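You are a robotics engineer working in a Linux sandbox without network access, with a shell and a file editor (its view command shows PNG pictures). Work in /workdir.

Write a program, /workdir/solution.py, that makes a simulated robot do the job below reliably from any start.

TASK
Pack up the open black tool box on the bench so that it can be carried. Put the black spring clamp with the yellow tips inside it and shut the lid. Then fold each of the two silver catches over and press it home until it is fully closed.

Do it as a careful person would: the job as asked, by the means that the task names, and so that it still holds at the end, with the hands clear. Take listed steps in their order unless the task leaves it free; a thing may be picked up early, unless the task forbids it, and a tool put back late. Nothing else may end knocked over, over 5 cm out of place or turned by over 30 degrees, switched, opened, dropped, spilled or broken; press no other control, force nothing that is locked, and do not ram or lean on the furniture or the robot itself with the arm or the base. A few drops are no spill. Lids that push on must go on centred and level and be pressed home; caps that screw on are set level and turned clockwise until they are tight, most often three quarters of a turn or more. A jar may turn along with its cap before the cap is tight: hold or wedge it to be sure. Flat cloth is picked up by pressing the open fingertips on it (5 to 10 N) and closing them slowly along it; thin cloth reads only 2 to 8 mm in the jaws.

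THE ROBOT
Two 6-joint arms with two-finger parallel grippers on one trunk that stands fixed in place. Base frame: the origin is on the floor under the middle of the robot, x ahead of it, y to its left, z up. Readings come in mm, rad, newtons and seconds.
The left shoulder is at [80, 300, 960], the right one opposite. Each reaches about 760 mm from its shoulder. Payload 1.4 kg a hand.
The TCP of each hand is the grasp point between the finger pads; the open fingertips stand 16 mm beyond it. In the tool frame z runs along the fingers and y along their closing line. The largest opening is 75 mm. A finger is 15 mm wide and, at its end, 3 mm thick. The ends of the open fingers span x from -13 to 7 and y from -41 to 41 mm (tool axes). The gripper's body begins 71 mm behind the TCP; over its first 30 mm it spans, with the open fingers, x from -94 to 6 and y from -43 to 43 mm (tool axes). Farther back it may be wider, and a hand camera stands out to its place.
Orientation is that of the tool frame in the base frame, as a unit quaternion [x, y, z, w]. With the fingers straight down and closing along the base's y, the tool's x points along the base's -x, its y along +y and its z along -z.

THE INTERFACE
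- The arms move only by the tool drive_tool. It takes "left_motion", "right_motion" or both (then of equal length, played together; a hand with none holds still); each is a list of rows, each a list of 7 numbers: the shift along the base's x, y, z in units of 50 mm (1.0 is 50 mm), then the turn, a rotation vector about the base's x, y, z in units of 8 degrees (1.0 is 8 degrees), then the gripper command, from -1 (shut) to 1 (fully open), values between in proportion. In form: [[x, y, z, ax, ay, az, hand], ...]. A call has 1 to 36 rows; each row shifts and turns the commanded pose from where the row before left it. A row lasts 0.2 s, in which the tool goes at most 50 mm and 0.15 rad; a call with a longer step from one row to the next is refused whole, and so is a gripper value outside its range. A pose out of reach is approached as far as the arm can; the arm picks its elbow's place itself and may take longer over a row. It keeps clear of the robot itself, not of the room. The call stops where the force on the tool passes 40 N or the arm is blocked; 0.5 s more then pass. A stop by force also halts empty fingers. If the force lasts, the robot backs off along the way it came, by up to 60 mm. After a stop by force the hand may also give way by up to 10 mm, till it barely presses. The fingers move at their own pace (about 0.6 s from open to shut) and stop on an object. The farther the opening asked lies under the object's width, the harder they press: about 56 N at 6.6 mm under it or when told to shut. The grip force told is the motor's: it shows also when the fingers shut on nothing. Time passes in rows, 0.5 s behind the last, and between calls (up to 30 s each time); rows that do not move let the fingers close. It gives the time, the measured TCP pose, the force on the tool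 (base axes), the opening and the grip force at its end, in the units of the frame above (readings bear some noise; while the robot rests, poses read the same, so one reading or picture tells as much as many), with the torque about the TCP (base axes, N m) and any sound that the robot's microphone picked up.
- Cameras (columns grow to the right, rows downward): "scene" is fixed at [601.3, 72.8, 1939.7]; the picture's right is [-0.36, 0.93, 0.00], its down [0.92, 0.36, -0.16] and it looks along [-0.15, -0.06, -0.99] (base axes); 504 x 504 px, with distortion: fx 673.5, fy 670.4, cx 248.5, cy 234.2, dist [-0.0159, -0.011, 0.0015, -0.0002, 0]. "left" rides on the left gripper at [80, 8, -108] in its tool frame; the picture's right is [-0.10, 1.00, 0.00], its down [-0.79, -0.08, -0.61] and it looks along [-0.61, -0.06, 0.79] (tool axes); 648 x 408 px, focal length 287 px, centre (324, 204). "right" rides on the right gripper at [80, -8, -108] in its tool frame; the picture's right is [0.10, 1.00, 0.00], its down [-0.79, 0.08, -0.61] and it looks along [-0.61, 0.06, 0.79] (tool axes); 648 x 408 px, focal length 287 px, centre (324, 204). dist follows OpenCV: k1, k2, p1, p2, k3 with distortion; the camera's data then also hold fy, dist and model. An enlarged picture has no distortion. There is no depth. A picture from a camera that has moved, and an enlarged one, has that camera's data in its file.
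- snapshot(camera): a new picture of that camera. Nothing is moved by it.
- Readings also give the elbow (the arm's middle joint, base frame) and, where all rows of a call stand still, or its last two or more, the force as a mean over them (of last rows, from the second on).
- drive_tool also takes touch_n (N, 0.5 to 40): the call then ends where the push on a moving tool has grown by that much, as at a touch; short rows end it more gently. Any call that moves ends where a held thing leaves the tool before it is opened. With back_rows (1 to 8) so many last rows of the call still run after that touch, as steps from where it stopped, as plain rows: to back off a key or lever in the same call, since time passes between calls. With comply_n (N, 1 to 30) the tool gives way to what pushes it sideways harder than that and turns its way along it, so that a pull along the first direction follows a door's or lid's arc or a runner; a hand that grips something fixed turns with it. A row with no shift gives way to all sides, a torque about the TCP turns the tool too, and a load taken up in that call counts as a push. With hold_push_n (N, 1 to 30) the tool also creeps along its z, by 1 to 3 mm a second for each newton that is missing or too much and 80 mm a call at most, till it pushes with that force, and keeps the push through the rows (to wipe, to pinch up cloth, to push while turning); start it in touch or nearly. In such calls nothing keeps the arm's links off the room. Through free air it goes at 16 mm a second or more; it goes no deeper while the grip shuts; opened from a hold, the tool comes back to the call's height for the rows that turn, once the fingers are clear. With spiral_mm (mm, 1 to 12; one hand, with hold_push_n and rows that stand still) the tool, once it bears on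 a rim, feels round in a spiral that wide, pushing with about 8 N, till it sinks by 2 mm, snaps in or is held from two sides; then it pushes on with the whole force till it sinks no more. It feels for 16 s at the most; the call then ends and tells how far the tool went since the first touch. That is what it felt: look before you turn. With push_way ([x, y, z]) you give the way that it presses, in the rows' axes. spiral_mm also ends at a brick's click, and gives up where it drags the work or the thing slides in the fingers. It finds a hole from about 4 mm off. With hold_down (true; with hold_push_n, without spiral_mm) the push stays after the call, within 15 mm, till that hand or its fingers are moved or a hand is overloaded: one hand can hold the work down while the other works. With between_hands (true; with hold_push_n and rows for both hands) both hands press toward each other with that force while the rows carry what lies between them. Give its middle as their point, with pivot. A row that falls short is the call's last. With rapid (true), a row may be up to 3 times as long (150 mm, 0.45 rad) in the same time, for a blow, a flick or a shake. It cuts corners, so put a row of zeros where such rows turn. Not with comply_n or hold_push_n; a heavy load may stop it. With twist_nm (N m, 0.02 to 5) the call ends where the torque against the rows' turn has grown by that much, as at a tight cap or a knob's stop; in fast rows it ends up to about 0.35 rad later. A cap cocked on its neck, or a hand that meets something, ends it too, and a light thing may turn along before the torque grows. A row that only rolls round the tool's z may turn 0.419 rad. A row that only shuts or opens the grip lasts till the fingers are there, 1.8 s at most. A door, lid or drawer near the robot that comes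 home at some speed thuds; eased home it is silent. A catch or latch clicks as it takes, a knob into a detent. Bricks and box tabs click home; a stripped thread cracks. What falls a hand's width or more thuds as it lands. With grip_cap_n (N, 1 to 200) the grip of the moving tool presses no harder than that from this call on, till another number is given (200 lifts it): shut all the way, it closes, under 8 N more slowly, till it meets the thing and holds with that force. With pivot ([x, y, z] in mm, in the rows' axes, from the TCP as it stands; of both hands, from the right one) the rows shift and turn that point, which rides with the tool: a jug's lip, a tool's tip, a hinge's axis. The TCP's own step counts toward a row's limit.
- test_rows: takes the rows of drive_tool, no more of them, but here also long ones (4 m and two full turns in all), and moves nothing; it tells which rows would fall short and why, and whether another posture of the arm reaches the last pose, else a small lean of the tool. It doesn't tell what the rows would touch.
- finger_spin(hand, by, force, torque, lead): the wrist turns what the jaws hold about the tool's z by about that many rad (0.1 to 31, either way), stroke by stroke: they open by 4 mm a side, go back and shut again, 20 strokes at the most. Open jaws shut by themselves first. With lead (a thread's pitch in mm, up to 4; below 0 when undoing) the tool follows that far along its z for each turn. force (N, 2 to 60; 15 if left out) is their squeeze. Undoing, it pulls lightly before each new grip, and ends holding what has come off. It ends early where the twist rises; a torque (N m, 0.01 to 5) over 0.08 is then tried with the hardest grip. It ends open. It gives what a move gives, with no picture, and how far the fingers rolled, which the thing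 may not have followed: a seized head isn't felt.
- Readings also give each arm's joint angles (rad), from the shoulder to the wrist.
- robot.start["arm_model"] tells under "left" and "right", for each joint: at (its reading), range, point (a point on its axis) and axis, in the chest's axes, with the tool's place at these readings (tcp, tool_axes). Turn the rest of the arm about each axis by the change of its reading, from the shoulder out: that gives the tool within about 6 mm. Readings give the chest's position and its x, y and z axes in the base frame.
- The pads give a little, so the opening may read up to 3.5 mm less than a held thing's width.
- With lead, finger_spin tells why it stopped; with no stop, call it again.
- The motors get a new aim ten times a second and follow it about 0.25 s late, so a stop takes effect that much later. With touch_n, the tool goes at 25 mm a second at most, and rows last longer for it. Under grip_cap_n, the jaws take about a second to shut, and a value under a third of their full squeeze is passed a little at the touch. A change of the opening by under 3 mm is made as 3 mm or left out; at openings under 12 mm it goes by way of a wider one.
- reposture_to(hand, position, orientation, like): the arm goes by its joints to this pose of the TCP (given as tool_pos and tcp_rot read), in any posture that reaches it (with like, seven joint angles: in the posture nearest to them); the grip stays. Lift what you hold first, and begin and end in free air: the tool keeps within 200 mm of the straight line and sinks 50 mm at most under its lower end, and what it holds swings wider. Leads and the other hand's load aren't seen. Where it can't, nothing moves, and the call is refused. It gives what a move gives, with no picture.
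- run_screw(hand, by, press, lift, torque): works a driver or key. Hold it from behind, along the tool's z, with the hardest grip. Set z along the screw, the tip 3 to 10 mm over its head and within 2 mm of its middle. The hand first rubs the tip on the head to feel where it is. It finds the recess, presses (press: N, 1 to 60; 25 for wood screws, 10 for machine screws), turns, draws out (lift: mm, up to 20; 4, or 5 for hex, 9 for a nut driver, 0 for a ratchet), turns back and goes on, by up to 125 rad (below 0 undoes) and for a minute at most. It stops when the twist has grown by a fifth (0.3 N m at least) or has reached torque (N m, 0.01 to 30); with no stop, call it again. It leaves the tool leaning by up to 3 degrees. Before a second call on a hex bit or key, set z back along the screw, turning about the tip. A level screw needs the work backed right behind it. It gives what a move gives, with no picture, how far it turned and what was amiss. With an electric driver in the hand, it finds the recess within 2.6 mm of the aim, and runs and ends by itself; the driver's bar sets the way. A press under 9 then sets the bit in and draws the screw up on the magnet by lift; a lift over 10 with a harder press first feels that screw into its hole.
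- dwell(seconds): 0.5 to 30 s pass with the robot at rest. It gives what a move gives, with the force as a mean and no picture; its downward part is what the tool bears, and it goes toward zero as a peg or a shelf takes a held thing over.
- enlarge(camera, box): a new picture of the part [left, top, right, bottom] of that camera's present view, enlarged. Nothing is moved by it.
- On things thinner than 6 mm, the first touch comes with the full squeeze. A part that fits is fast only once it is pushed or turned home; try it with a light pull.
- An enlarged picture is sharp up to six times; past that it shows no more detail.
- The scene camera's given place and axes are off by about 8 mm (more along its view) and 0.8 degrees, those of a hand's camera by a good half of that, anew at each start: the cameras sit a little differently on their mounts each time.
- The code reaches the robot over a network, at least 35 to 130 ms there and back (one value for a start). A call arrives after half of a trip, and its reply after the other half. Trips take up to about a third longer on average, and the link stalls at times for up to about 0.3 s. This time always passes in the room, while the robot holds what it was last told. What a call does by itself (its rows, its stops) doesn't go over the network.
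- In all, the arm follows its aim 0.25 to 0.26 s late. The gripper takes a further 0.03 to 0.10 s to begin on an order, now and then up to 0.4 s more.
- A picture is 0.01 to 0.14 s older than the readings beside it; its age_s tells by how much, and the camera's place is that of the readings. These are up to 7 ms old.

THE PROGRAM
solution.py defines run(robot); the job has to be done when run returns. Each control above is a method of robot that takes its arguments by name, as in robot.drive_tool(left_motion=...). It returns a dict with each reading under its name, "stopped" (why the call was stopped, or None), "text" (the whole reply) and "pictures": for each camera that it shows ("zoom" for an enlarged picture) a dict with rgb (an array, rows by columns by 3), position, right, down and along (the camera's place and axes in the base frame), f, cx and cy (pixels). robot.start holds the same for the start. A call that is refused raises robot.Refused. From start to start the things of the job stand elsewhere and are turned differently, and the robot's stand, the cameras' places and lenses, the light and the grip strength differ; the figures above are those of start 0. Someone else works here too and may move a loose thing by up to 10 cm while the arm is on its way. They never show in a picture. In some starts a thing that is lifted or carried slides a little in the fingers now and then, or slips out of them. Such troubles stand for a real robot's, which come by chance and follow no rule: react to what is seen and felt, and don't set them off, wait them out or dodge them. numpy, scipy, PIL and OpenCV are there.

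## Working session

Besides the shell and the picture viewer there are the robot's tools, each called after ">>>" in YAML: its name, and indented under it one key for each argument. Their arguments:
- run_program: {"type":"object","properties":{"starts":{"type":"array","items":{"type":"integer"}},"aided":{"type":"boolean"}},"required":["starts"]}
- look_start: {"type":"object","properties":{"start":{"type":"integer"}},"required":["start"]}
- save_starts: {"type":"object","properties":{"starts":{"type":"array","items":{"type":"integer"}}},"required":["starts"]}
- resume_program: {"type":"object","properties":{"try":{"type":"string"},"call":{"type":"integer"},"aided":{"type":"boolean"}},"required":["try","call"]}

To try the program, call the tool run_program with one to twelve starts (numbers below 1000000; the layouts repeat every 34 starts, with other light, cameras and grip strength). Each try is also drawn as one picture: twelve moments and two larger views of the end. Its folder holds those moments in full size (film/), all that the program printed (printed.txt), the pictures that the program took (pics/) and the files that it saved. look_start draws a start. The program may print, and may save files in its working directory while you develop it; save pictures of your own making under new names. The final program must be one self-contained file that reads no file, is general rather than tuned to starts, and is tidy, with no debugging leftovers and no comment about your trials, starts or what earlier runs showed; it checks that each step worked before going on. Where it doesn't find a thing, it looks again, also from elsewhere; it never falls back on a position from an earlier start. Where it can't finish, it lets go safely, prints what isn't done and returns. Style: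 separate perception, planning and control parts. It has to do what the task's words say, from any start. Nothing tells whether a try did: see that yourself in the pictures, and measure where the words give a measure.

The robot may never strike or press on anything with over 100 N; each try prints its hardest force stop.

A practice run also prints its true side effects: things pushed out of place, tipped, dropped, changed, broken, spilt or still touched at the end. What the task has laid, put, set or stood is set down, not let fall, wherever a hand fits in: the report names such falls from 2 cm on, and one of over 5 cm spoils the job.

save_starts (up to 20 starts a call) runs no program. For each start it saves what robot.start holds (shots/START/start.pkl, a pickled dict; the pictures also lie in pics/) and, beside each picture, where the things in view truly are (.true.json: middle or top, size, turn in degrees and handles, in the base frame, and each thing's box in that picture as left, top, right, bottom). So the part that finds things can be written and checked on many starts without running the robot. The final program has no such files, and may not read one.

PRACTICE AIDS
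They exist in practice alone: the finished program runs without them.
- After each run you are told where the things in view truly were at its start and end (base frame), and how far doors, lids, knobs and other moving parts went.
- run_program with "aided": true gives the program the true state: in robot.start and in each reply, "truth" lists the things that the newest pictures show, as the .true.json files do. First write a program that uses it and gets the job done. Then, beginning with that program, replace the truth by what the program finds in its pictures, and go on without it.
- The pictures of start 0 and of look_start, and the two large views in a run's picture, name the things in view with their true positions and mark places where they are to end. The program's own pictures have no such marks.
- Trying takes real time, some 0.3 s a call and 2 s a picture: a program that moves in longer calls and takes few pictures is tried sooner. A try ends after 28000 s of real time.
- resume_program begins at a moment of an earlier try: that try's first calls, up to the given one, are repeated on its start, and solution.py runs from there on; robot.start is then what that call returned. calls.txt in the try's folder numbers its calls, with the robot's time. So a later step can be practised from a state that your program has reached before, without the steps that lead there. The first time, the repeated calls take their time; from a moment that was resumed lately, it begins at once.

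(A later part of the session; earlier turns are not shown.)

```bash
cd /workdir; cat src/p0_geometry.py src/p1_shapes.py src/p2_vision.py
```

```text
"""Packs the tool box: clamp in, lid shut, both catches folded over and pressed home.

Lengths are in mm. The box frame has its origin on the bench under the middle of the box,
x along the box, y toward the catches and z up. The clamp frame has its origin on the bench
under the clamp's rivet and x toward the jaws.
"""
import cv2
import numpy as np
from scipy.spatial.transform import Rotation

# =============================================================================== geometry

X, Y, Z = np.eye(3)


def unit(v):
    v = np.asarray(v, float)
    return v / np.maximum(np.linalg.norm(v, axis=-1, keepdims=True), 1e-12)


def dot(a, b):
    return (a * b).sum(-1)


def turn(vector):
    """The rotation matrix of a rotation vector (rad)."""
    return Rotation.from_rotvec(vector).as_matrix()


def turn_vector(matrix):
    return Rotation.from_matrix(matrix).as_rotvec()


def grid(*axes):
    """All combinations of the given values, one in each row."""
    return np.stack([a.ravel() for a in np.meshgrid(*axes, indexing="ij")], -1).astype(float)


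def resample(corners, spacing):
    """Evenly spaced points along a polyline, and its direction at each."""
    corners = np.asarray(corners, float)
    ends = np.r_[0, np.cumsum(np.linalg.norm(np.diff(corners[:, :3], axis=0), axis=1))]
    count = max(1, round(ends[-1] / spacing))
    at = (np.arange(count) + 0.5) * ends[-1] / count
    points = np.stack([np.interp(at, ends, column) for column in corners.T], -1)
    return points, unit(np.diff(corners[:, :3], axis=0))[np.searchsorted(ends, at) - 1]


class Pose:
    """A position and an orientation, or an array of them."""

    def __init__(self, position=(0, 0, 0), axes=np.eye(3)):
        self.p = np.asarray(position, float)
        self.R = np.asarray(axes, float)

    @staticmethod
    def flat(x, y, z, yaw):
        return Pose((x, y, z), turn(yaw * Z))

    @property
    def yaw(self):
        return np.arctan2(self.R[..., 1, 0], self.R[..., 0, 0])

    def at(self, point):
        """One local point, in outer coordinates."""
        return self.p + (self.R @ np.asarray(point, float)[..., None])[..., 0]

    def place(self, points):
        """A list of local points, in outer coordinates."""
        return self.p[..., None, :] + np.asarray(points, float) @ np.swapaxes(self.R, -1, -2)

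    def local(self, points):
        """Outer points, in local coordinates."""
        return (points - self.p) @ self.R

    def __matmul__(self, inner):
        return Pose(self.at(inner.p), self.R @ inner.R)

    def __getitem__(self, index):
        return Pose(self.p[index], np.broadcast_to(self.R, self.p.shape + (3,))[index])

    def inverse(self):
        back = np.swapaxes(self.R, -1, -2)
        return Pose(-(back @ self.p[..., None])[..., 0], back)

    def shifted(self, shift):
        return Pose(self.p + shift, self.R)

    def nudged(self, change):
        """Shifted by change[:3] and turned on the spot by change[3:], both in outer axes."""
        return Pose(self.p + change[..., :3], turn(change[..., 3:]) @ self.R)

    def change_to(self, other):
        return np.r_[other.p - self.p, turn_vector(other.R @ self.R.T)]


# ================================================================================= shapes

BENCH_HEIGHT = 860.0
BOX_HALF_LENGTH, BOX_HALF_WIDTH, BOX_HEIGHT, BOX_WALL, BOX_FLOOR = 200.0, 104.0, 123.0, 6.0, 5.0
LID_HINGE, LID_DEPTH, LID_HEIGHT, LID_OPEN = (0.0, -106.0, 124.0), 210.0, 50.0, 105.0
CATCH_PLACES, CATCH_HINGE = (-112.0, 112.0), (107.0, 91.0)
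CATCH_HALF_WIDTH, CATCH_LENGTH, CATCH_FACE, CATCH_OPEN = 16.0, 62.0, 8.0, 100.0
FULL_OPENING = 75.0
FINGERTIP = np.array([0.0, 0.0, 16.0])

# A finger's sections: tool z, lowest tool x and thickness. Its other edge runs straight at x = 7.
FINGER = np.array([(16, -8, 3), (6, -16, 4), (-6, -26, 6), (-18, -37, 8), (-30, -47, 11),
                   (-43, -65, 14), (-52, -96, 17), (-66, -96, 21)], float)

# Middle lines of one half of the clamp: x, y, z, half width, half height.
CLAMP_ARM = np.array([(-62, 34, 12, 5, 8), (-40, 28, 12, 7, 9), (-15, 22, 12, 7, 9), (5, 20, 12, 6.5, 9),
                      (33, 19.5, 12, 6.5, 9), (47, 15.5, 12, 6.5, 9)], float)
CLAMP_SLEEVE = np.array([(-84, 41, 12, 6, 9), (-39, 38, 12, 6.5, 9)], float)
CLAMP_JAWS = np.array([(49, 0, 12, 8, 10), (69, 0, 12, 8, 10)], float)
MIRROR = np.array([1, -1, 1, 1, 1])


def lid_pose(box, angle):
    """The lid's frame: origin on the hinge, y toward its front edge, z out of its top."""
    return box @ Pose(LID_HINGE, turn(np.radians(angle) * X))


def catch_pose(box, place, angle):
    """A catch's frame: origin on its hinge, z along the plate, y out of the face that is pressed."""
    return box @ Pose((place, *CATCH_HINGE), turn(-np.radians(angle) * X))


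def finger_points(opening):
    """Points on the outer faces of both fingers, in the tool frame."""
    return np.array([(x, side * (opening / 2 + thickness), z)
                     for side in (-1, 1) for z, low, thickness in FINGER
                     for x in np.linspace(low, 7, int((7 - low) / 18) + 2)])


def clamp_balls():
    """The clamp as balls (x, y, z, radius) in its own frame."""
    lines = (CLAMP_ARM, CLAMP_ARM * MIRROR, CLAMP_SLEEVE, CLAMP_SLEEVE * MIRROR, CLAMP_JAWS)
    balls = np.vstack([resample(line, 10)[0][:, :4] for line in lines])
    return np.vstack([balls, [(0, y, 12, 10) for y in (-8, 0, 8)]])


# ============================================================================= perception

SHADE, YELLOW = 0, 1


class View:
    """A picture with its camera. Its two maps are low on dark things and low on yellow things."""

    def __init__(self, picture, pose=None):
        axes = np.column_stack([picture["right"], picture["down"], picture["along"]])
        self.pose = pose or Pose(picture["position"], Rotation.from_matrix(axes).as_matrix())
        self.focus = np.array([picture["f"], picture.get("fy", picture["f"])])
        self.centre = np.array([picture["cx"], picture["cy"]]) - 0.5
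        self.distortion = picture.get("dist")
        rgb = cv2.GaussianBlur(np.asarray(picture["rgb"], np.float32), (0, 0), 0.8)
        red, green, blue = cv2.split(rgb)
        self.maps = np.dstack([np.log(rgb.mean(2) + 12),
                               -3 * (np.minimum(red, green) - blue) / (np.maximum(red, green) + 40)])
        self.usable = np.ones(red.shape, np.uint8)

    def project(self, points, pose=None):
        """Pixel places of points; those behind the camera land far outside the picture."""
        seen = (pose or self.pose).local(points)
        flat = seen[..., :2] / np.maximum(seen[..., 2:], 1.0)
        if self.distortion is not None:
            k1, k2, p1, p2, k3 = self.distortion
            x, y = np.moveaxis(np.clip(flat, -1, 1), -1, 0)
            r = x * x + y * y
            bend = k1 * r + k2 * r ** 2 + k3 * r ** 3
            flat = flat + np.stack([x * bend + 2 * p1 * x * y + p2 * (r + 2 * x * x),
                                    y * bend + 2 * p2 * x * y + p1 * (r + 2 * y * y)], -1)
        return np.clip(self.centre + self.focus * flat, -2e4, 2e4)

    def hide(self, points):
        """Leaves the part of the picture that these points enclose out of all fits."""
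        ahead = points[self.pose.local(points)[:, 2] > 10]
        if len(ahead) > 2:
            outline = cv2.convexHull(self.project(ahead).astype(np.int32))
            cv2.fillConvexPoly(self.usable, outline, 0)
            cv2.polylines(self.usable, [outline], True, 0, 14)

    def shows(self, pixels):
        height, width = self.usable.shape
        u, v = np.moveaxis(np.round(pixels).astype(int), -1, 0)
        inside = (u > 2) & (v > 2) & (u < width - 3) & (v < height - 3)
        return inside & (self.usable[v.clip(0, height - 1), u.clip(0, width - 1)] > 0)


def sample(image, pixels):
    """Values of an image at a two-dimensional array of pixel places."""
    return cv2.remap(image, pixels.astype(np.float32), None, cv2.INTER_LINEAR, borderMode=cv2.BORDER_REPLICATE)


class Edges:
    """Points on edges of a thing. Toward `outward` the edge's map rises; if not `signed`, it may also fall."""

    def __init__(self, points, tangents, outward, channel=SHADE, signed=True):
        self.points, self.tangents = points, tangents
        self.outward = np.broadcast_to(outward, points.shape)
        self.channel = np.broadcast_to(channel, len(points))
        self.signed = np.broadcast_to(signed, len(points))

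    def columns(self):
        return self.points, self.tangents, self.outward, self.channel, self.signed

    def __getitem__(self, index):
        return Edges(*(column[index] for column in self.columns()))

    @staticmethod
    def join(parts):
        return Edges(*map(np.concatenate, zip(*(part.columns() for part in parts))))

    def placed(self, pose):
        return Edges(pose.place(self.points), self.tangents @ pose.R.T, self.outward @ pose.R.T,
                     self.channel, self.signed)

    def normals(self, view, camera):
        """Unit vectors across the edges in the picture, pointing outward."""
        pixels = view.project(self.points, camera)
        across = unit(view.project(self.points + self.tangents, camera) - pixels)[:, ::-1] * [1, -1]
        side = dot(across, view.project(self.points + self.outward, camera) - pixels)
        return across * np.where(side < 0, -1, 1)[:, None]


class Fit:
    """How a model lies on a picture: its parameters, their covariance and the share of its edges found."""

    def __init__(self, x, covariance, support, count):
        self.x, self.covariance, self.support, self.count = x, covariance, support, count


def edge_offsets(view, edges, pixels, normals, reach):
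    """For each edge point, how far across it the best matching edge lies, and how strong that is (0 to 1)."""
    steps = np.arange(-reach - 2, reach + 3.0)
    places = pixels[:, None] + steps[:, None] * normals[:, None]
    profiles = sample(view.maps, places)[np.arange(len(pixels)), :, edges.channel]
    slope = (profiles[:, 2:] - profiles[:, :-2]) / 2
    slope = np.where(edges.signed[:, None], slope, np.abs(slope))
    before, here, after = slope[:, :-2], slope[:, 1:-1], slope[:, 2:]
    strength = np.clip(here / 0.12, 0, None) * (here >= before) * (here > after) * view.shows(places[:, 2:-2])
    best = np.argmax(np.sqrt(strength) * np.exp(-(steps[2:-2] / (reach + 1)) ** 2), axis=1)
    pick = np.arange(len(pixels)), best
    between = 0.5 * (before - after)[pick] / np.minimum((before - 2 * here + after)[pick], -1e-6)
    return steps[2:-2][best] + between.clip(-1, 1), np.minimum(strength[pick], 1)


def refine(view, edges_for, camera_for, spread, x, reaches):
    """Moves the parameters x until the model's edges lie on the picture's; `spread` is their prior."""
    fit = Fit(x, np.diag(spread ** 2), 0.0, 0)
    for reach in reaches:
        camera = camera_for(x)
        edges = edges_for(camera)
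        edges = edges[view.shows(view.project(edges.points, camera))]
        if len(edges.points) < 12:
            return Fit(x, np.diag(spread ** 2), 0.0, 0)
        pixels, normals = view.project(edges.points, camera), edges.normals(view, camera)
        offsets, strength = edge_offsets(view, edges, pixels, normals, reach)
        slopes = np.stack([dot(view.project(edges.points, camera_for(x + step)) - pixels, normals)
                           for step in np.diag(spread / 100)], -1) * 100
        step = np.zeros(len(x))
        for width in (reach, reach / 2, reach / 4):
            weights = 0.25 * strength / (1 + ((offsets - slopes @ step) / max(width, 0.8)) ** 2) ** 2
            information = slopes.T @ (slopes * weights[:, None]) + np.eye(len(x))
            step = np.linalg.solve(information, slopes.T @ (weights * offsets) - x / spread)
        x = x + step * spread
        support = np.mean(np.minimum(2 * strength, 1) * np.exp(-((offsets - slopes @ step) / 2) ** 2))
        fit = Fit(x, np.linalg.inv(information) * np.outer(spread, spread), support, len(offsets))
    return fit


def fit_model(view, edges_for, camera_for, spread, tries=5):
    """Lays a model on a picture. camera_for(x) gives the camera in the model's frame for parameters x."""
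    spread = np.asarray(spread, float)
    camera = camera_for(0 * spread)
    edges = edges_for(camera)
    edges = edges[edges.signed & view.shows(view.project(edges.points, camera))]
    starts = [0 * spread]
    if len(edges.points) >= 12:
        edges = edges[::max(1, len(edges.points) // 120)]
        blurred = cv2.GaussianBlur(view.maps, (0, 0), 4.0)
        across = 5 * edges.normals(view, camera)
        guesses = np.random.default_rng(0).normal(size=(3000, len(spread))) * spread
        cameras = camera_for(guesses)
        pixels = view.project(edges.points, Pose(cameras.p[:, None], cameras.R))
        rise = (sample(blurred, pixels + across) - sample(blurred, pixels - across))
        rise = rise[:, np.arange(len(across)), edges.channel] * view.shows(pixels)
        starts += list(guesses[np.argsort(-np.tanh(rise / 0.5).mean(1))[:tries]])
    fits = [refine(view, edges_for, camera_for, spread, x, (12, 8, 5, 3, 3)) for x in starts]
    return max(fits, key=lambda fit: fit.support * fit.count - np.sum((fit.x / spread) ** 2))


def finger_edges(opening):
    """The outline of both fingers as the hand camera sees it, in the tool frame."""
    parts = []
    for side in (-1, 1):
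        inner = side * opening / 2
        tip = [(7, inner, 16), (7, inner + 3 * side, 16)]
        slant = [(7, inner, 16)] + [(low, inner, z) for z, low, _ in FINGER[:5]]
        back = [(7, inner + side * thickness, z) for z, _, thickness in FINGER]
        for line, outward, spacing in ((tip, Z, 0.7), (slant, -side * Y, 2.5), (back, side * Y, 3.0)):
            parts.append(Edges(*resample(line, spacing), outward))
    return Edges.join(parts)


def rounded_ring(half_x, low_y, high_y, radius, z):
    """Points round a level rectangle with round corners."""
    corners = ((half_x - radius, high_y - radius), (radius - half_x, high_y - radius),
               (radius - half_x, low_y + radius), (half_x - radius, low_y + radius))
    ring = [(x + radius * np.cos(a), y + radius * np.sin(a), z)
            for quarter, (x, y) in enumerate(corners) for a in np.pi / 2 * (quarter + np.linspace(0, 1, 4))]
    return np.vstack([ring, resample(ring + ring[:1], 25)[0]])


def plate_edges(x, half_width, y, low, high, signed):
    """The rim of a bright upright plate that faces along y."""
    corners = np.array([(x - half_width, y, low), (x + half_width, y, low), (x + half_width, y, high),
                        (x - half_width, y, high), (x - half_width, y, low)])
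    points, tangents = resample(corners, 5)
    return Edges(points, tangents, np.cross(tangents, Y), SHADE, signed)


class BoxLook:
    """The edges that the box shows to a camera, in the box frame."""

    def __init__(self, view, lid, catches):
        self.view, self.lid, self.catches = view, lid_pose(Pose(), lid), catches
        body = [rounded_ring(BOX_HALF_LENGTH - inset, inset - BOX_HALF_WIDTH, BOX_HALF_WIDTH - inset, 16 - inset, z)
                for inset, z in ((4, 1), (0, 6), (0, BOX_HEIGHT))]
        cover = [rounded_ring(BOX_HALF_LENGTH - inset, 2 + inset, LID_DEPTH - inset, 16 - inset, z)
                 for inset, z in ((0, 0), (0, LID_HEIGHT - 8), (2.5, LID_HEIGHT - 2.5), (8, LID_HEIGHT))]
        self.solids = np.vstack(body), self.lid.place(np.vstack(cover))

    def outline(self, solid, camera):
        solid = solid[camera.local(solid)[:, 2] > 15]
        if len(solid) < 3:
            return None
        pixels = self.view.project(solid, camera).astype(np.float32)
        order = cv2.convexHull(pixels, returnPoints=False)[:, 0]
        return solid[np.r_[order, order[0]]], pixels[order]

    def __call__(self, camera):
        parts = []
        outlines = [outline for outline in (self.outline(solid, camera) for solid in self.solids) if outline]
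        for corners, own in outlines:
            points, tangents = resample(corners, 8)
            outward = unit(np.cross(tangents, points - camera.p))
            outward *= np.sign(dot(outward, points - corners.mean(0)))[:, None]
            beside = self.view.project(points + 5 * outward, camera)
            free = [all(polygon is own or cv2.pointPolygonTest(polygon, tuple(pixel), False) < 0
                        for _, polygon in outlines) for pixel in beside]
            parts.append(Edges(points, tangents, outward)[np.array(free)])
        for place, angle in zip(CATCH_PLACES, self.catches):
            if self.lid.local(camera.p)[1] > LID_DEPTH + 30:
                parts.append(plate_edges(place, 20, LID_DEPTH + 6, -8, 26, True).placed(self.lid))
            catch = catch_pose(Pose(), place, angle)
            face = CATCH_FACE if catch.local(camera.p)[1] > CATCH_FACE else CATCH_FACE - 3
            parts.append(plate_edges(0, CATCH_HALF_WIDTH, face, 0, CATCH_LENGTH, False).placed(catch))
        return Edges.join(parts)


def tube_edges(line, camera, channel, ends):
    """The outline of a level tube of elliptic section."""
    rows, tangents = resample(line, 3.5)
    centres, half_width, half_height = rows[:, :3], rows[:, 3:4], rows[:, 4:5]
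    sideways = np.cross(Z, tangents)
    normal = unit(np.cross(tangents, centres - camera.p))
    a, b = half_width * dot(normal, sideways)[:, None], half_height * normal[:, 2:]
    offset = (a * half_width * sideways + b * half_height * Z) / np.hypot(a, b)
    parts = [Edges(centres + side * offset, tangents, side * normal, channel) for side in (-1, 1)]
    for end, side in ((0, -1), (-1, 1)) if ends else ():
        points = line[end, :3] + np.linspace(-0.5, 0.5, 4)[:, None] * offset[end]
        parts.append(Edges(points, np.tile(unit(offset[end]), (4, 1)), side * tangents[end], channel))
    return Edges.join(parts)


def clamp_edges(camera):
    """The edges that the clamp shows to a camera, in the clamp frame."""
    return Edges.join([tube_edges(CLAMP_ARM[1:] * side, camera, SHADE, False) for side in (1, MIRROR)]
                      + [tube_edges(line, camera, YELLOW, True)
                         for line in (CLAMP_SLEEVE, CLAMP_SLEEVE * MIRROR, CLAMP_JAWS)])
```

```bash
cd /workdir; cat dev/base.py dev/col.py dev/dv.py dev/t.py
```

```text
import numpy as np, pickle, time
from scipy.spatial.transform import Rotation as Rot
np.set_printoptions(precision=1, suppress=True, linewidth=200)

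def rotv(v): return Rot.from_rotvec(v).as_matrix()
def logr(R): return Rot.from_matrix(R).as_rotvec()
def unit(v): v=np.asarray(v,float); return v/np.linalg.norm(v,axis=-1,keepdims=True)
def dot(a,b): return (a*b).sum(-1)
class Kin:
    def __init__(s,start,side):
        m=start['arm_model'][side]; c=np.array(start['chest position'])
        pt=np.array(m['point'])+c; s.base=pt[0,:2]; s.sh_r=np.linalg.norm(pt[1,:2]-pt[0,:2]); s.sh_z=pt[1,2]
        s.l1=np.linalg.norm(pt[3]-pt[1]); s.l2=np.linalg.norm(pt[4]-pt[3])
        a5=unit(m['axis'][5]); W=pt[5]+a5*((pt[6]-pt[5])@a5); s.l3=np.linalg.norm(W-pt[4])
        s.wrist=np.array(m['tool_axes'])@(W-np.array(m['tcp'])-c)
        J=[0,1,3,4,5,6]; s.rng=np.array(m['range'])[J]; s.off=np.zeros(6); s.sign=np.ones(6)
        if side=='left': s.sign=np.array([-1,1,1,1,-1,1.])
        else: s.sign=np.array([1,1,1,1,1,-1.])
        q,_,_=s.ik(np.array(m['tcp'])+c,np.array(m['tool_axes']).T); s.off=np.array(m['at'])[J]-q
    def ik(s,p,R):
        W=p+R@s.wrist; d=W[...,:2]-s.base; q1=np.arctan2(d[...,1],d[...,0]); o=np.zeros_like(q1)
        er=np.stack([np.cos(q1),np.sin(q1),o],-1); en=np.stack([-np.sin(q1),np.cos(q1),o],-1)
        z=R[...,2]; x=R[...,0]; zn=dot(z,en); l=unit(z-zn[...,None]*en); J4=W-s.l3*l
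        r=dot(J4[...,:2]-s.base,er[...,:2])-s.sh_r; h=J4[...,2]-s.sh_z; D=np.hypot(r,h)
        q3=np.arccos(np.clip((D*D-s.l1**2-s.l2**2)/(2*s.l1*s.l2),-1,1))
        q2=np.arctan2(r,h)-np.arctan2(s.l2*np.sin(q3),s.l1+s.l2*np.cos(q3))
        q4=(np.arctan2(dot(l,er),l[...,2])-q2-q3+np.pi)%(2*np.pi)-np.pi
        q5=-np.arcsin(np.clip(zn,-1,1)); xr=np.cross(en,l)
        q6=-np.arctan2(dot(np.cross(xr,x),z),dot(xr,x))
        q=np.stack([q1,q2,q3,q4,q5,q6],-1)*s.sign+s.off
        er_e=s.sh_r+s.l1*np.sin(q2); E=np.concatenate([s.base+er[...,:2]*er_e[...,None],(s.sh_z+s.l1*np.cos(q2))[...,None]],-1)
        return q,s.l1+s.l2-D,(E,J4,W)
class Arm:
    def __init__(s,robot,side):
        s.robot=robot; s.side=side; s.kin=Kin(robot.start,side); s.read(robot.start); s.g=s.w/37.5-1 if s.w<74 else 1.0; s.cp=s.p.copy(); s.cR=s.R.copy()
    def read(s,r):
        s.r=r; s.p=np.array(r[s.side+'_tool_pos']); s.R=Rot.from_quat(r[s.side+'_tcp_rot']).as_matrix()
        s.q=np.array(r[s.side+'_joint angles'])[[0,1,3,4,5,6]]; s.F=np.array(r[s.side+'_force']); s.w=r[s.side+'_grip_width']
    def rows(s,p0,R0,p,R,step=30,ang=0.12):
        dp=np.asarray(p,float)-p0; dr=logr(R@R0.T)
        n=max(1,int(np.ceil(max(np.linalg.norm(dp)/step,np.linalg.norm(dr)/ang))))
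        return [list(np.r_[dp/n/50,np.degrees(dr/n)/8,s.g])]*n
    def drive(s,rows,**k):
        for i in range(0,len(rows),36):
            r=s.robot.drive_tool(**{s.side+'_motion':[[float(v) for v in x] for x in rows[i:i+36]]},**k); s.read(r)
            if r['stopped']: s.cp=s.p.copy(); s.cR=s.R.copy(); break
            for x in rows[i:i+36]: s.cp=s.cp+50*np.array(x[:3]); s.cR=rotv(np.radians(8*np.array(x[3:6])))@s.cR
        return r
    def grip(s,w):
        s.g=w/37.5-1; return s.drive([[0,0,0,0,0,0,s.g]])
    def go(s,p,R=None,step=30,ang=0.12,note='',**k):
        R=s.cR if R is None else R; p=np.array(p,float)
        r=s.drive(s.rows(s.cp,s.cR,p,R,step,ang),**k)
        extra=[l for l in r['text'].split('\n') if not l.startswith(('left','right','chest','clock','truth'))]
        print(s.side[0],p,'err',s.p-p,np.degrees(logr(s.R@R.T)),'F',s.F,'w',s.w,'t',r['clock'],state(r),note,' '.join(extra)[:200])
        return r
def tool(tilt=0,yaw=0,roll=0):
    D=np.diag([-1.,1,-1])
    return rotv([0,0,np.radians(yaw)])@rotv([0,-np.radians(tilt),0])@D@rotv([0,0,np.radians(roll)])
def truth(r,name):
    for t in r.get('truth',[]):
        if t['name']==name: return t
def state(r):
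    return [(truth(r,'tool box '+n) or {}).get('now') for n in ('lid','right catch','left catch')]
class FK:
    J=[0,1,3,4,5,6]
    def __init__(s,start,side):
        m=start['arm_model'][side]; c=np.array(start['chest position'])
        s.at=np.array(m['at'])[s.J]; s.pt=np.array(m['point'])[s.J]+c; s.ax=unit(np.array(m['axis'])[s.J])
        s.tcp=np.array(m['tcp'])+c; s.R=Rot.from_matrix(np.array(m['tool_axes']).T).as_matrix()
    def __call__(s,q):
        R=np.eye(3); t=np.zeros(3); P=[];A=[]
        for i in range(6):
            P.append(R@s.pt[i]+t); A.append(R@s.ax[i])
            Ri=rotv(s.ax[i]*(q[i]-s.at[i])); t=t+R@(s.pt[i]-Ri@s.pt[i]); R=R@Ri
        p=R@s.tcp+t; A=np.array(A)
        return p,R@s.R,np.vstack([np.cross(A,p-np.array(P)).T/1000,A.T])
LOG=[]
def jgo(a,p,R,note=''):
    fk=FK(a.robot.start,a.side) if not hasattr(a,'fk') else a.fk
    q0=a.kin.ik(a.cp,a.cR)[0]; q1,e,_=a.kin.ik(np.array(p,float),R)
    assert e>0 and (q1>a.kin.rng[:,0]).all() and (q1<a.kin.rng[:,1]).all(),(p,np.degrees(q1),e)
    n=max(1,int(np.abs(q1-q0).max()/0.06)); rows=[]; pp,RR=a.cp,a.cR
    for i in range(1,n):
        p2,R2,_=fk(q0+(q1-q0)*i/n); rows+=a.rows(pp,RR,p2,R2,45,.14); pp,RR=p2,R2
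    if rows: a.drive(rows)
    r=a.go(p,R,note=note); log(a); return r
def log(a):
    r=a.drive([[0,0,0,0,0,0,a.g]]*3)
    LOG.append((a.side,a.cp.copy(),a.cR.copy(),{k:v for k,v in r.items() if k!='pictures'})); pickle.dump(LOG,open('log.pkl','wb'))
def settle(a,p,R,n=4,tol=2):
    for _ in range(n):
        e=np.array(p)-a.p
        if np.linalg.norm(e)<tol: break
        a.drive(a.rows(a.cp,a.cR,a.cp+e,R@a.R.T@a.cR))
    print(' settled',a.p-p,np.degrees(logr(a.R@R.T)))
def hand_points(w):
    P=[]
    for z,x0,t in [(16,-8,3),(6,-16,4),(-6,-26,6),(-18,-37,8),(-30,-47,11),(-43,-65,14),(-52,-96,17),(-66,-96,21)]:
        for x in np.linspace(x0,7,max(2,int((7-x0)/16)+2)):
            for s in (-1,1): P.append((x,s*(w/2+t),z,0))
    nf=len(P)
    for x in np.linspace(-96,7,6):
        for y in np.linspace(-45,45,5):
            for z in (-68,-95): P.append((x,y,z,0))
    P+=[(-44,0,z,31) for z in (-110,-130,-150)]+[(-44,0,-170,44)]
    P+=[(88,8,-120,20)]+[(x,6,-122,7) for x in (0,20,40,60)]
    return np.array(P,float)
def sd_box(P,lo,hi):
    lo=np.array(lo,float);hi=np.array(hi,float); d=np.abs(P-(lo+hi)/2)-(hi-lo)/2
    return np.linalg.norm(np.maximum(d,0),axis=-1)+np.minimum(d.max(-1),0)
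def hinge(P,y,z,deg):
    t=np.radians(deg); a=P[...,1]-y; b=P[...,2]-z
    return np.stack([P[...,0],a*np.cos(t)+b*np.sin(t),-a*np.sin(t)+b*np.cos(t)],-1)
def world_sd(P,lid,catches):
    d=np.minimum(P[...,2],sd_box(P,(-200,-104,0),(200,104,123)))
    Q=hinge(P,-106,124,lid); d=np.minimum(d,np.minimum(sd_box(Q,(-200,2,0),(200,212,52)),sd_box(Q,(-85,90,50),(85,120,82))))
    for x,a in catches:
        d=np.minimum(d,sd_box(hinge(P,107,91,80-a),(x-18,0,-5),(x+18,68,7)))
    return d
def body(kin,p,R,w):
    H=hand_points(w); P=p[...,None,:]+np.einsum('...ij,kj->...ki',R,H[:,:3]); q,e,(E,J4,W)=kin.ik(p,R)
    A=np.stack([J4,(J4+W)/2]+[J4+(E-J4)*f for f in (.2,.4,.6,.8,1)],-2)
    marg=np.minimum(q-kin.rng[:,0],kin.rng[:,1]-q).min(-1)
    return np.concatenate([P,A],-2),np.r_[H[:,3],45,45,[36]*5],q,e,np.degrees(marg)
def tools(tilt,yaw,roll):
    T,Y,Ro=[a.ravel() for a in np.meshgrid(tilt,yaw,roll,indexing='ij')]
    R=Rot.from_euler('ZYZ',np.c_[Y,180-T,Ro],degrees=True).as_matrix()
    return R,np.c_[T,Y,Ro]
import glob,json,pickle,time
exec(''.join(open(f).read() for f in sorted(glob.glob('/workdir/src/p*.py'))))
np.set_printoptions(precision=1,suppress=True,linewidth=200)
def loadpic(path):
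    c=json.load(open(path.replace('.png','.json'))); c['rgb']=cv2.imread(path)[:,:,::-1].copy(); return c
def things(s): return {x['name']:x for x in json.load(open(f'/workdir/shots/{s}/pics/000_scene.true.json'))['things']}
def start(s): return pickle.load(open(f'/workdir/shots/{s}/start.pkl','rb'))
def draw(pic,view,edges,cam,sc=1.5,crop=None,text='',gamma=.6):
    im=cv2.resize((255*(pic['rgb']/255.)**gamma).astype(np.uint8),None,fx=sc,fy=sc,interpolation=cv2.INTER_CUBIC)
    px=view.project(edges.points,cam); ok=view.shows(px); e=edges[ok]; px=px[ok]
    if len(px):
      off,st=edge_offsets(view,e,px,e.normals(view,cam),3)
      for p,o,s in zip(px,off,st):
        cv2.circle(im,tuple(np.round(((p+.5)*sc-.5)*16).astype(int).tolist()),18,(0,255,0) if abs(o)<1.5 and s>.2 else (255,0,0),-1,cv2.LINE_AA,4)
    if crop is not None:
        x0,y0,x1,y1=[int(c*sc) for c in crop]; im=np.pad(im,((600,600),(600,600),(0,0)))[y0+600:y1+600,x0+600:x1+600].copy()
    cv2.putText(im,text,(4,14),0,.45,(0,255,255)); return im
def sheet(ims,nc,path='/workdir/pics/m.png'):
    h=max(i.shape[0] for i in ims); w=max(i.shape[1] for i in ims)
    ims=[np.pad(i,((0,h-i.shape[0]),(0,w-i.shape[1]),(0,0))) for i in ims]; ims+=[0*ims[0]]*(-len(ims)%nc)
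    cv2.imwrite(path,np.vstack([np.hstack(ims[i:i+nc]) for i in range(0,len(ims),nc)])[:,:,::-1])
def deg(x): x=np.array(x,float); x[...,3:]=np.degrees(x[...,3:]); return x
from dv import *
ims=[];XS=[];OFF=[]
for s in range(34):
    st=start(s); pic=st['pictures']['left']; v=View(pic)
    tcp=Pose(st['left_tool_pos'],Rotation.from_quat(st['left_tcp_rot']).as_matrix()); m=tcp.inverse()@v.pose
    e=finger_edges(75); t=time.time()
    f=fit_model(v,lambda c:e,m.nudged,[4,4,4,.006,.006,.006]); XS.append(f.x)
    cam=m.nudged(f.x); px=v.project(e.points,cam); o,sg=edge_offsets(v,e,px,e.normals(v,cam),8); OFF.append(np.where(sg>.5,o,np.nan))
    if s%6==0: print(s,deg(f.x),round(f.support,2),f.count,time.time()-t); ims.append(draw(pic,v,e,cam,1.2,(110,150,560,350),str(s)))
print(deg(np.mean(XS,0)),deg(np.std(XS,0))); O=np.nanmedian(OFF,0); n=len(O)//2
print(np.c_[e.points[:n],O[:n],O[n:]][::2].T)
sheet(ims,3)
```

```bash
cd /workdir; cat dev/e2.py dev/e3.py dev/e4.py; cat shots/0/pics/000_scene.true.json | head -c 3000; ls shots/0/pics; cat shots/0/pics/000_left.json
```

```text
def run(robot):
    L=Arm(robot,'left'); A=Arm(robot,'right')
    bx,by,_=truth(robot.start,'tool box')['centre']
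    A.go([300,-330,1000],tool(10,0,0))
    A.go([330,-390,1100],tool(50,30,-20))
    robot.snapshot(camera='right')
    A.go([400,-380,1130],tool(50,50,0))
    robot.snapshot(camera='right')
    A.grip(0)
    def at(th,v,u=170):
        t=np.radians(th); return np.array([bx-150,by-106+u*np.cos(t)-v*np.sin(t),984+u*np.sin(t)+v*np.cos(t)])
    def push(th,v,**k):
        R=tool(45+th*.25,55,0); return A.go(at(th,v)-R@[0,0,16],R,**k)
    push(105,120); robot.snapshot(camera='right')
    for v in (90,80,70,60,50,40):
        push(105,v,step=10)
    robot.snapshot(camera='scene')
    for th in (95,90,85,80,75,70,65,60,50,40,30,20):
        r=push(th,55,step=10)
        if state(r)[0]<10: break
    robot.snapshot(camera='scene')
    robot.snapshot(camera='right')
def run(robot):
    L=Arm(robot,'left')
    bx,by,_=truth(robot.start,'tool box')['centre']
    L.go([400,320,1000],tool(30,-20,0)); L.grip(0)
    for cx,R in ((-112,tool(60,-75,-60)),(112,tool(65,-50,-75))):
        def at(ang,r): return np.array([bx+cx,by+107+r*np.cos(np.radians(ang)),951+r*np.sin(np.radians(ang))])-R[:,2]*16
        L.go(at(20,150),R); robot.snapshot(camera='left')
        L.go(at(-25,105)); robot.snapshot(camera='left')
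        L.go(at(-48,54),step=15); robot.snapshot(camera='left')
        for a in (-35,-20,-5,10,25,40,50,60,66,72,78,84,90,96,102):
            r=L.go(at(a,50),step=10,note=truth(L.r,'tool box')['centre'])
            if a==25:
                L.go(at(0,50),step=10); L.go(at(a,50),step=10); robot.snapshot(camera='left')
            if 'click' in r['text']: break
        L.go(at(50,90),step=15); robot.snapshot(camera='left')
        L.go(at(30,150),step=25); robot.snapshot(camera='scene')
    print(truth(L.r,'tool box left catch'))
K=np.array([80,80,80,10,10,10.])
def run(robot):
    L=Arm(robot,'left'); A=Arm(robot,'right'); L.g=A.g=-1
    for a in (L,A): a.fk=FK(robot.start,a.side)
    bx,by,_=truth(robot.start,'tool box')['centre']
    jgo(A,[380,-230,1130],tool(65,50,0))
    for cx,RL,RR in ((-115,tool(65,-80,-70),tool(70,75,70)),(109,tool(70,-50,-75),tool(70,52,45))):
        bx,by,_=truth(L.r,'tool box')['centre']
        pl=np.array([bx+cx,by+122,1003])-RL[:,2]*16; pr=np.array([bx+cx-5,by-108,1010])-RR[:,2]*16
        jgo(L,[480,260,1040],tool(65,-40,-60)); jgo(A,[450,-220,1090],tool(70,45,60))
        jgo(L,pl+[-10,65,15],RL); jgo(A,pr+[-30,-60,40],RR)
        jgo(L,pl+[0,10,0],RL); settle(L,pl+[0,10,0],RL)
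        jgo(A,pr+[0,-8,0],RR); settle(A,pr+[0,-8,0],RR)
        robot.enlarge(camera='left',box=[224,80,444,260])
        ref={a:(a.p+16*a.R[:,2],a.R.copy(),a.cp.copy(),a.cR.copy()) for a in (L,A)}
        def both(goal,step=8):
            rr={a:a.rows(a.cp,a.cR,*goal[a],step,0.04) for a in (L,A)}; n=max(len(v) for v in rr.values())
            rr={a:[[x*len(v)/n for x in v[0][:6]]+[-1]]*n+[[0,0,0,0,0,0,-1]]*2 for a,v in rr.items()}
            r=robot.drive_tool(left_motion=rr[L],right_motion=rr[A])
            for a in (L,A): a.read(r); a.cp,a.cR=goal[a]
            return r
        for i in range(18):
            goal={}
            for a,n in ((L,-1),(A,1)):
                n=np.array([0,n,0.]); J=a.fk(a.q)[2]; tip=a.p+16*a.R[:,2]
                Jt=J.copy(); Jt[:3]+=np.cross(J[3:].T,0.016*a.R[:,2]).T
                e=ref[a][0]-tip; e-=n*(e@n)
                dq=Jt[:3].T@n*2/K+np.linalg.solve(Jt,np.r_[e*0.6/1000,0.3*logr(ref[a][1]@a.R.T)])
                qc=a.kin.ik(a.cp,a.cR)[0]; p0,R0,_=a.fk(qc); p1,R1,_=a.fk(qc+dq)
                goal[a]=(a.cp+p1-p0,R1@R0.T@a.cR)
            r=both(goal)
            print(2*i+2,'L',L.p+16*L.R[:,2]-ref[L][0],L.F,round(np.linalg.norm(L.cp-L.p)),'R',A.p+16*A.R[:,2]-ref[A][0],A.F,round(np.linalg.norm(A.cp-A.p)),state(r)[1:],truth(r,'tool box')['centre'][:2],r['stopped'],'click' in r['text'],[l for l in r['text'].split('\n') if not l.startswith(('left','right','chest','clock','truth'))])
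            if i%4==3: robot.enlarge(camera='left',box=[224,80,444,260])
            if 'click' in r['text'] or r['stopped']: break
        robot.enlarge(camera='left',box=[224,80,444,260])
        r=both({a:ref[a][2:] for a in (L,A)})
        jgo(L,pl+[-10,65,15],RL); jgo(A,pr+[-30,-60,40],RR)
{"time_s": 0.0, "things": [{"name": "spring clamp", "centre": [617.0, 238.0, 873.0], "size": [152.0, 43.0, 23.0], "yaw": -115.0, "tilt": 2, "foot_top_z": [858.0, 887.0], "handles": [[613.0, 280.0, 871.0]], "box": [323, 347, 380, 441]}, {"name": "tool box", "centre": [570.0, 15.0, 921.0], "size": [400.0, 208.0, 123.0], "yaw": 180.0, "tilt": 0, "foot_top_z": [860.0, 983.0], "box": [106, 158, 341, 468]}, {"name": "tool box lid", "centre": [570.0, -159.0, 1079.0], "handles": [[570.0, -152.0, 1189.0]], "moves": "turns", "axis": [1.0, 0.0, 0.0], "pivot": [570.0, -91.0, 984.0], "now": 105.0, "shut_open": [0.0, 105.0], "box": [-14, 88, 208, 412]}, {"name": "tool box left catch", "centre": [682.0, 155.0, 939.0], "handles": [[682.0, 176.0, 929.0]], "moves": "turns", "axis": [-1.0, 0.0, 0.0], "pivot": [682.0, 122.0, 951.0], "now": 100.0, "shut_open": [0.0, 100.0], "box": [265, 399, 307, 434]}, {"name": "tool box right catch", "centre": [458.0, 155.0, 939.0], "handles": [[458.0, 176.0, 929.0]], "moves": "turns", "axis": [-1.0, 0.0, 0.0], "pivot": [458.0, 122.0, 951.0], "now": 100.0, "shut_open": [0.0, 100.0], "box": [321, 257, 362, 290]}, {"name": "a tuning peg", "centre": [483.0, -315.0, 939.0], "handles": [[480.0, -315.0, 939.0]], "moves": "turns", "axis": [-1.0, 0.0, 0.0], "pivot": [503.0, -315.0, 939.0], "now": -0.0, "shut_open": [-180.0, 180.0], "box": [43, 168, 58, 189]}, {"name": "microfibre cloth", "centre": [415.0, -457.0, 863.0], "corners": [[340.0, -527.0, 864.0], [487.0, -537.0, 863.0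], [494.0, -390.0, 866.0], [347.0, -380.0, 866.0]], "top_z": 866.0, "own_corners": [[487.0, -537.0, 863.0], [494.0, -390.0, 866.0], [347.0, -380.0, 866.0], [340.0, -527.0, 864.0]], "lies_open": 1.0, "box": [-24, 67, 47, 178]}, {"name": "low e tuning peg", "centre": [483.0, -365.0, 939.0], "handles": [[480.0, -365.0, 939.0]], "moves": "turns", "axis": [-1.0, 0.0, 0.0], "pivot": [503.0, -365.0, 939.0], "now": -180.0, "shut_open": [-180.0, 180.0], "box": [13, 157, 28, 177]}, {"name": "b tuning peg", "centre": [597.0, -315.0, 939.0], "handles": [[599.0, -315.0, 939.0]], "moves": "turns", "axis": [1.0, 0.0, 0.0], "pivot": [576.0, -315.0, 939.0], "now": -90.0, "shut_open": [-180.0, 180.0], "box": [13, 231, 25, 252]}, {"name": "top e tuning peg", "centre": [597.0, -365.0, 939.0], "handles": [[599.0, -365.0, 939.0]], "moves": "turns", "axis": [1.0, 0.0, 0.0], "pivot": [576.0, -365.0, 939.0], "now": 0.0, "shut_open": [-180.0, 180.0], "box": [-20, 220, -4, 240]}, {"name": "cork neck rest", "centre": [540.0, -530.0, 893.0], "size": [50.0, 100.0, 67.0], "yaw": 90.0, "tilt": 0, "foot_top_z": [860.0, 927.0]}, {"name": "marker pen", "centre": [730.0, 200.0, 869.0], "size": [135.0, 20.0, 18.0], "yaw": 90.0, "tilt": 0, "foot_top_z": [860.0, 878.0], "box": [259, 430, 344, 475]}]}000_left.json
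000_left.png
000_left.true.json
000_right.json
000_right.png
000_right.true.json
000_scene.json
000_scene.png
000_scene.true.json
{"position": [316.5, 310.3, 993.3], "right": [0.0984, 0.9952, 0.0078], "down": [0.7872, -0.0826, 0.6111], "along": [0.6089, -0.054, -0.7915], "f": 287.1, "cx": 324.0, "cy": 204.0, "age_s": 0.101}
```

View /workdir/start0/pics/000_scene.png

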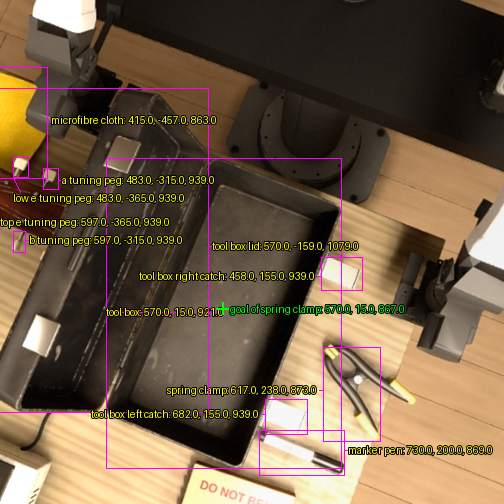

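View /workdir/shots/0/pics/000_left.png

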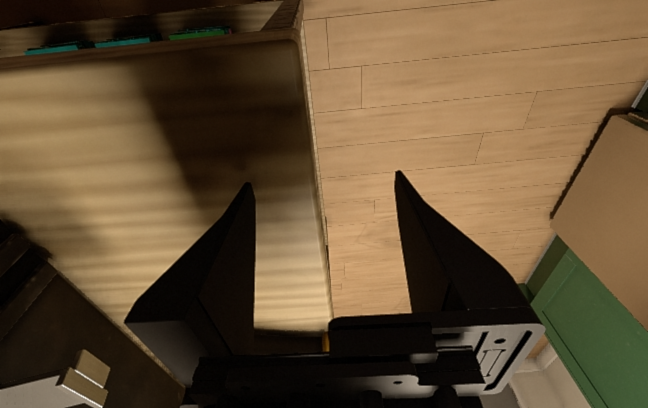

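```bash
cd /workdir/dev; python3 t.py; cd ..; python3 - <<'E'
import cv2,numpy as np
ims=[]
for s in (0,5):
    im=cv2.imread(f'shots/{s}/pics/000_left.png')[150:350,330:570]
    im=(255*(im/255.)**.45).astype(np.uint8)
    ims.append(cv2.resize(im,None,fx=3,fy=3,interpolation=cv2.INTER_CUBIC))
cv2.imwrite('pics/m2.png',np.hstack(ims))
E
```

```text
0 [ 2.7  0.5  2.2 -0.1  0.1  0. ] 0.49 124 0.06499195098876953
6 [-3.   0.8  5.5 -0.1  0.1  0. ] 0.51 124 0.04490971565246582
12 [-4.4 -2.2  8.8 -0.   0.1  0. ] 0.54 124 0.040096282958984375
18 [ 1.4  0.1 -3.1 -0.   0.   0. ] 0.56 124 0.03886079788208008
24 [ 2.1  7.5  7.5 -0.1  0.1 -0.1] 0.54 124 0.04251670837402344
30 [ 0.9 -2.4  2.2  0.1  0.  -0. ] 0.46 124 0.038475751876831055
[-0.2  0.6  3.3 -0.   0.1 -0. ] [3.4 2.8 3.5 0.1 0.  0. ]
[[  7.    7.    5.7   0.7  -4.3  -8.8 -12.  -15.1 -18.3 -21.5 -24.7 -28.  -31.4 -34.8 -38.2 -41.4 -44.6   7.    7.    7.    7.    7.    7.    7.    7.    7.    7.    7.    7.    7.    7. ]
 [-37.9 -39.4 -37.5 -37.5 -37.5 -37.5 -37.5 -37.5 -37.5 -37.5 -37.5 -37.5 -37.5 -37.5 -37.5 -37.5 -37.5 -40.6 -41.2 -42.1 -43.1 -44.  -45.  -46.3 -47.7 -49.1 -50.5 -52.  -53.9 -55.6 -57.3]
 [ 16.   16.   16.   16.   16.   15.   11.    7.1   3.3  -0.6  -4.5  -8.2 -11.9 -15.6 -19.4 -23.2 -27.1  14.5   8.5   2.6  -3.4  -9.3 -15.2 -21.1 -26.9 -32.8 -38.6 -44.4 -50.1 -55.9 -61.7]
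 [  0.1  -0.4   1.7   2.    1.4  -0.1   0.1   0.1   0.1  -0.2  -0.7  -1.1  -1.7  -2.1  -2.6  -3.1  -3.3  -1.6  -1.   -0.6  -0.6  -0.2   1.5   3.3   5.    6.7   7.7   3.9   0.2   2.3  -0.1]
 [ -0.3  -1.6   1.2   1.3   1.   -0.    0.1   0.2   0.1  -0.2  -0.6  -0.9  -1.4  -2.   -2.5  -2.9  -3.   -2.6  -1.9  -1.5  -1.3  -1.    1.3   3.6   5.8   7.2   5.6   4.7   7.2   5.8   5. ]]
```

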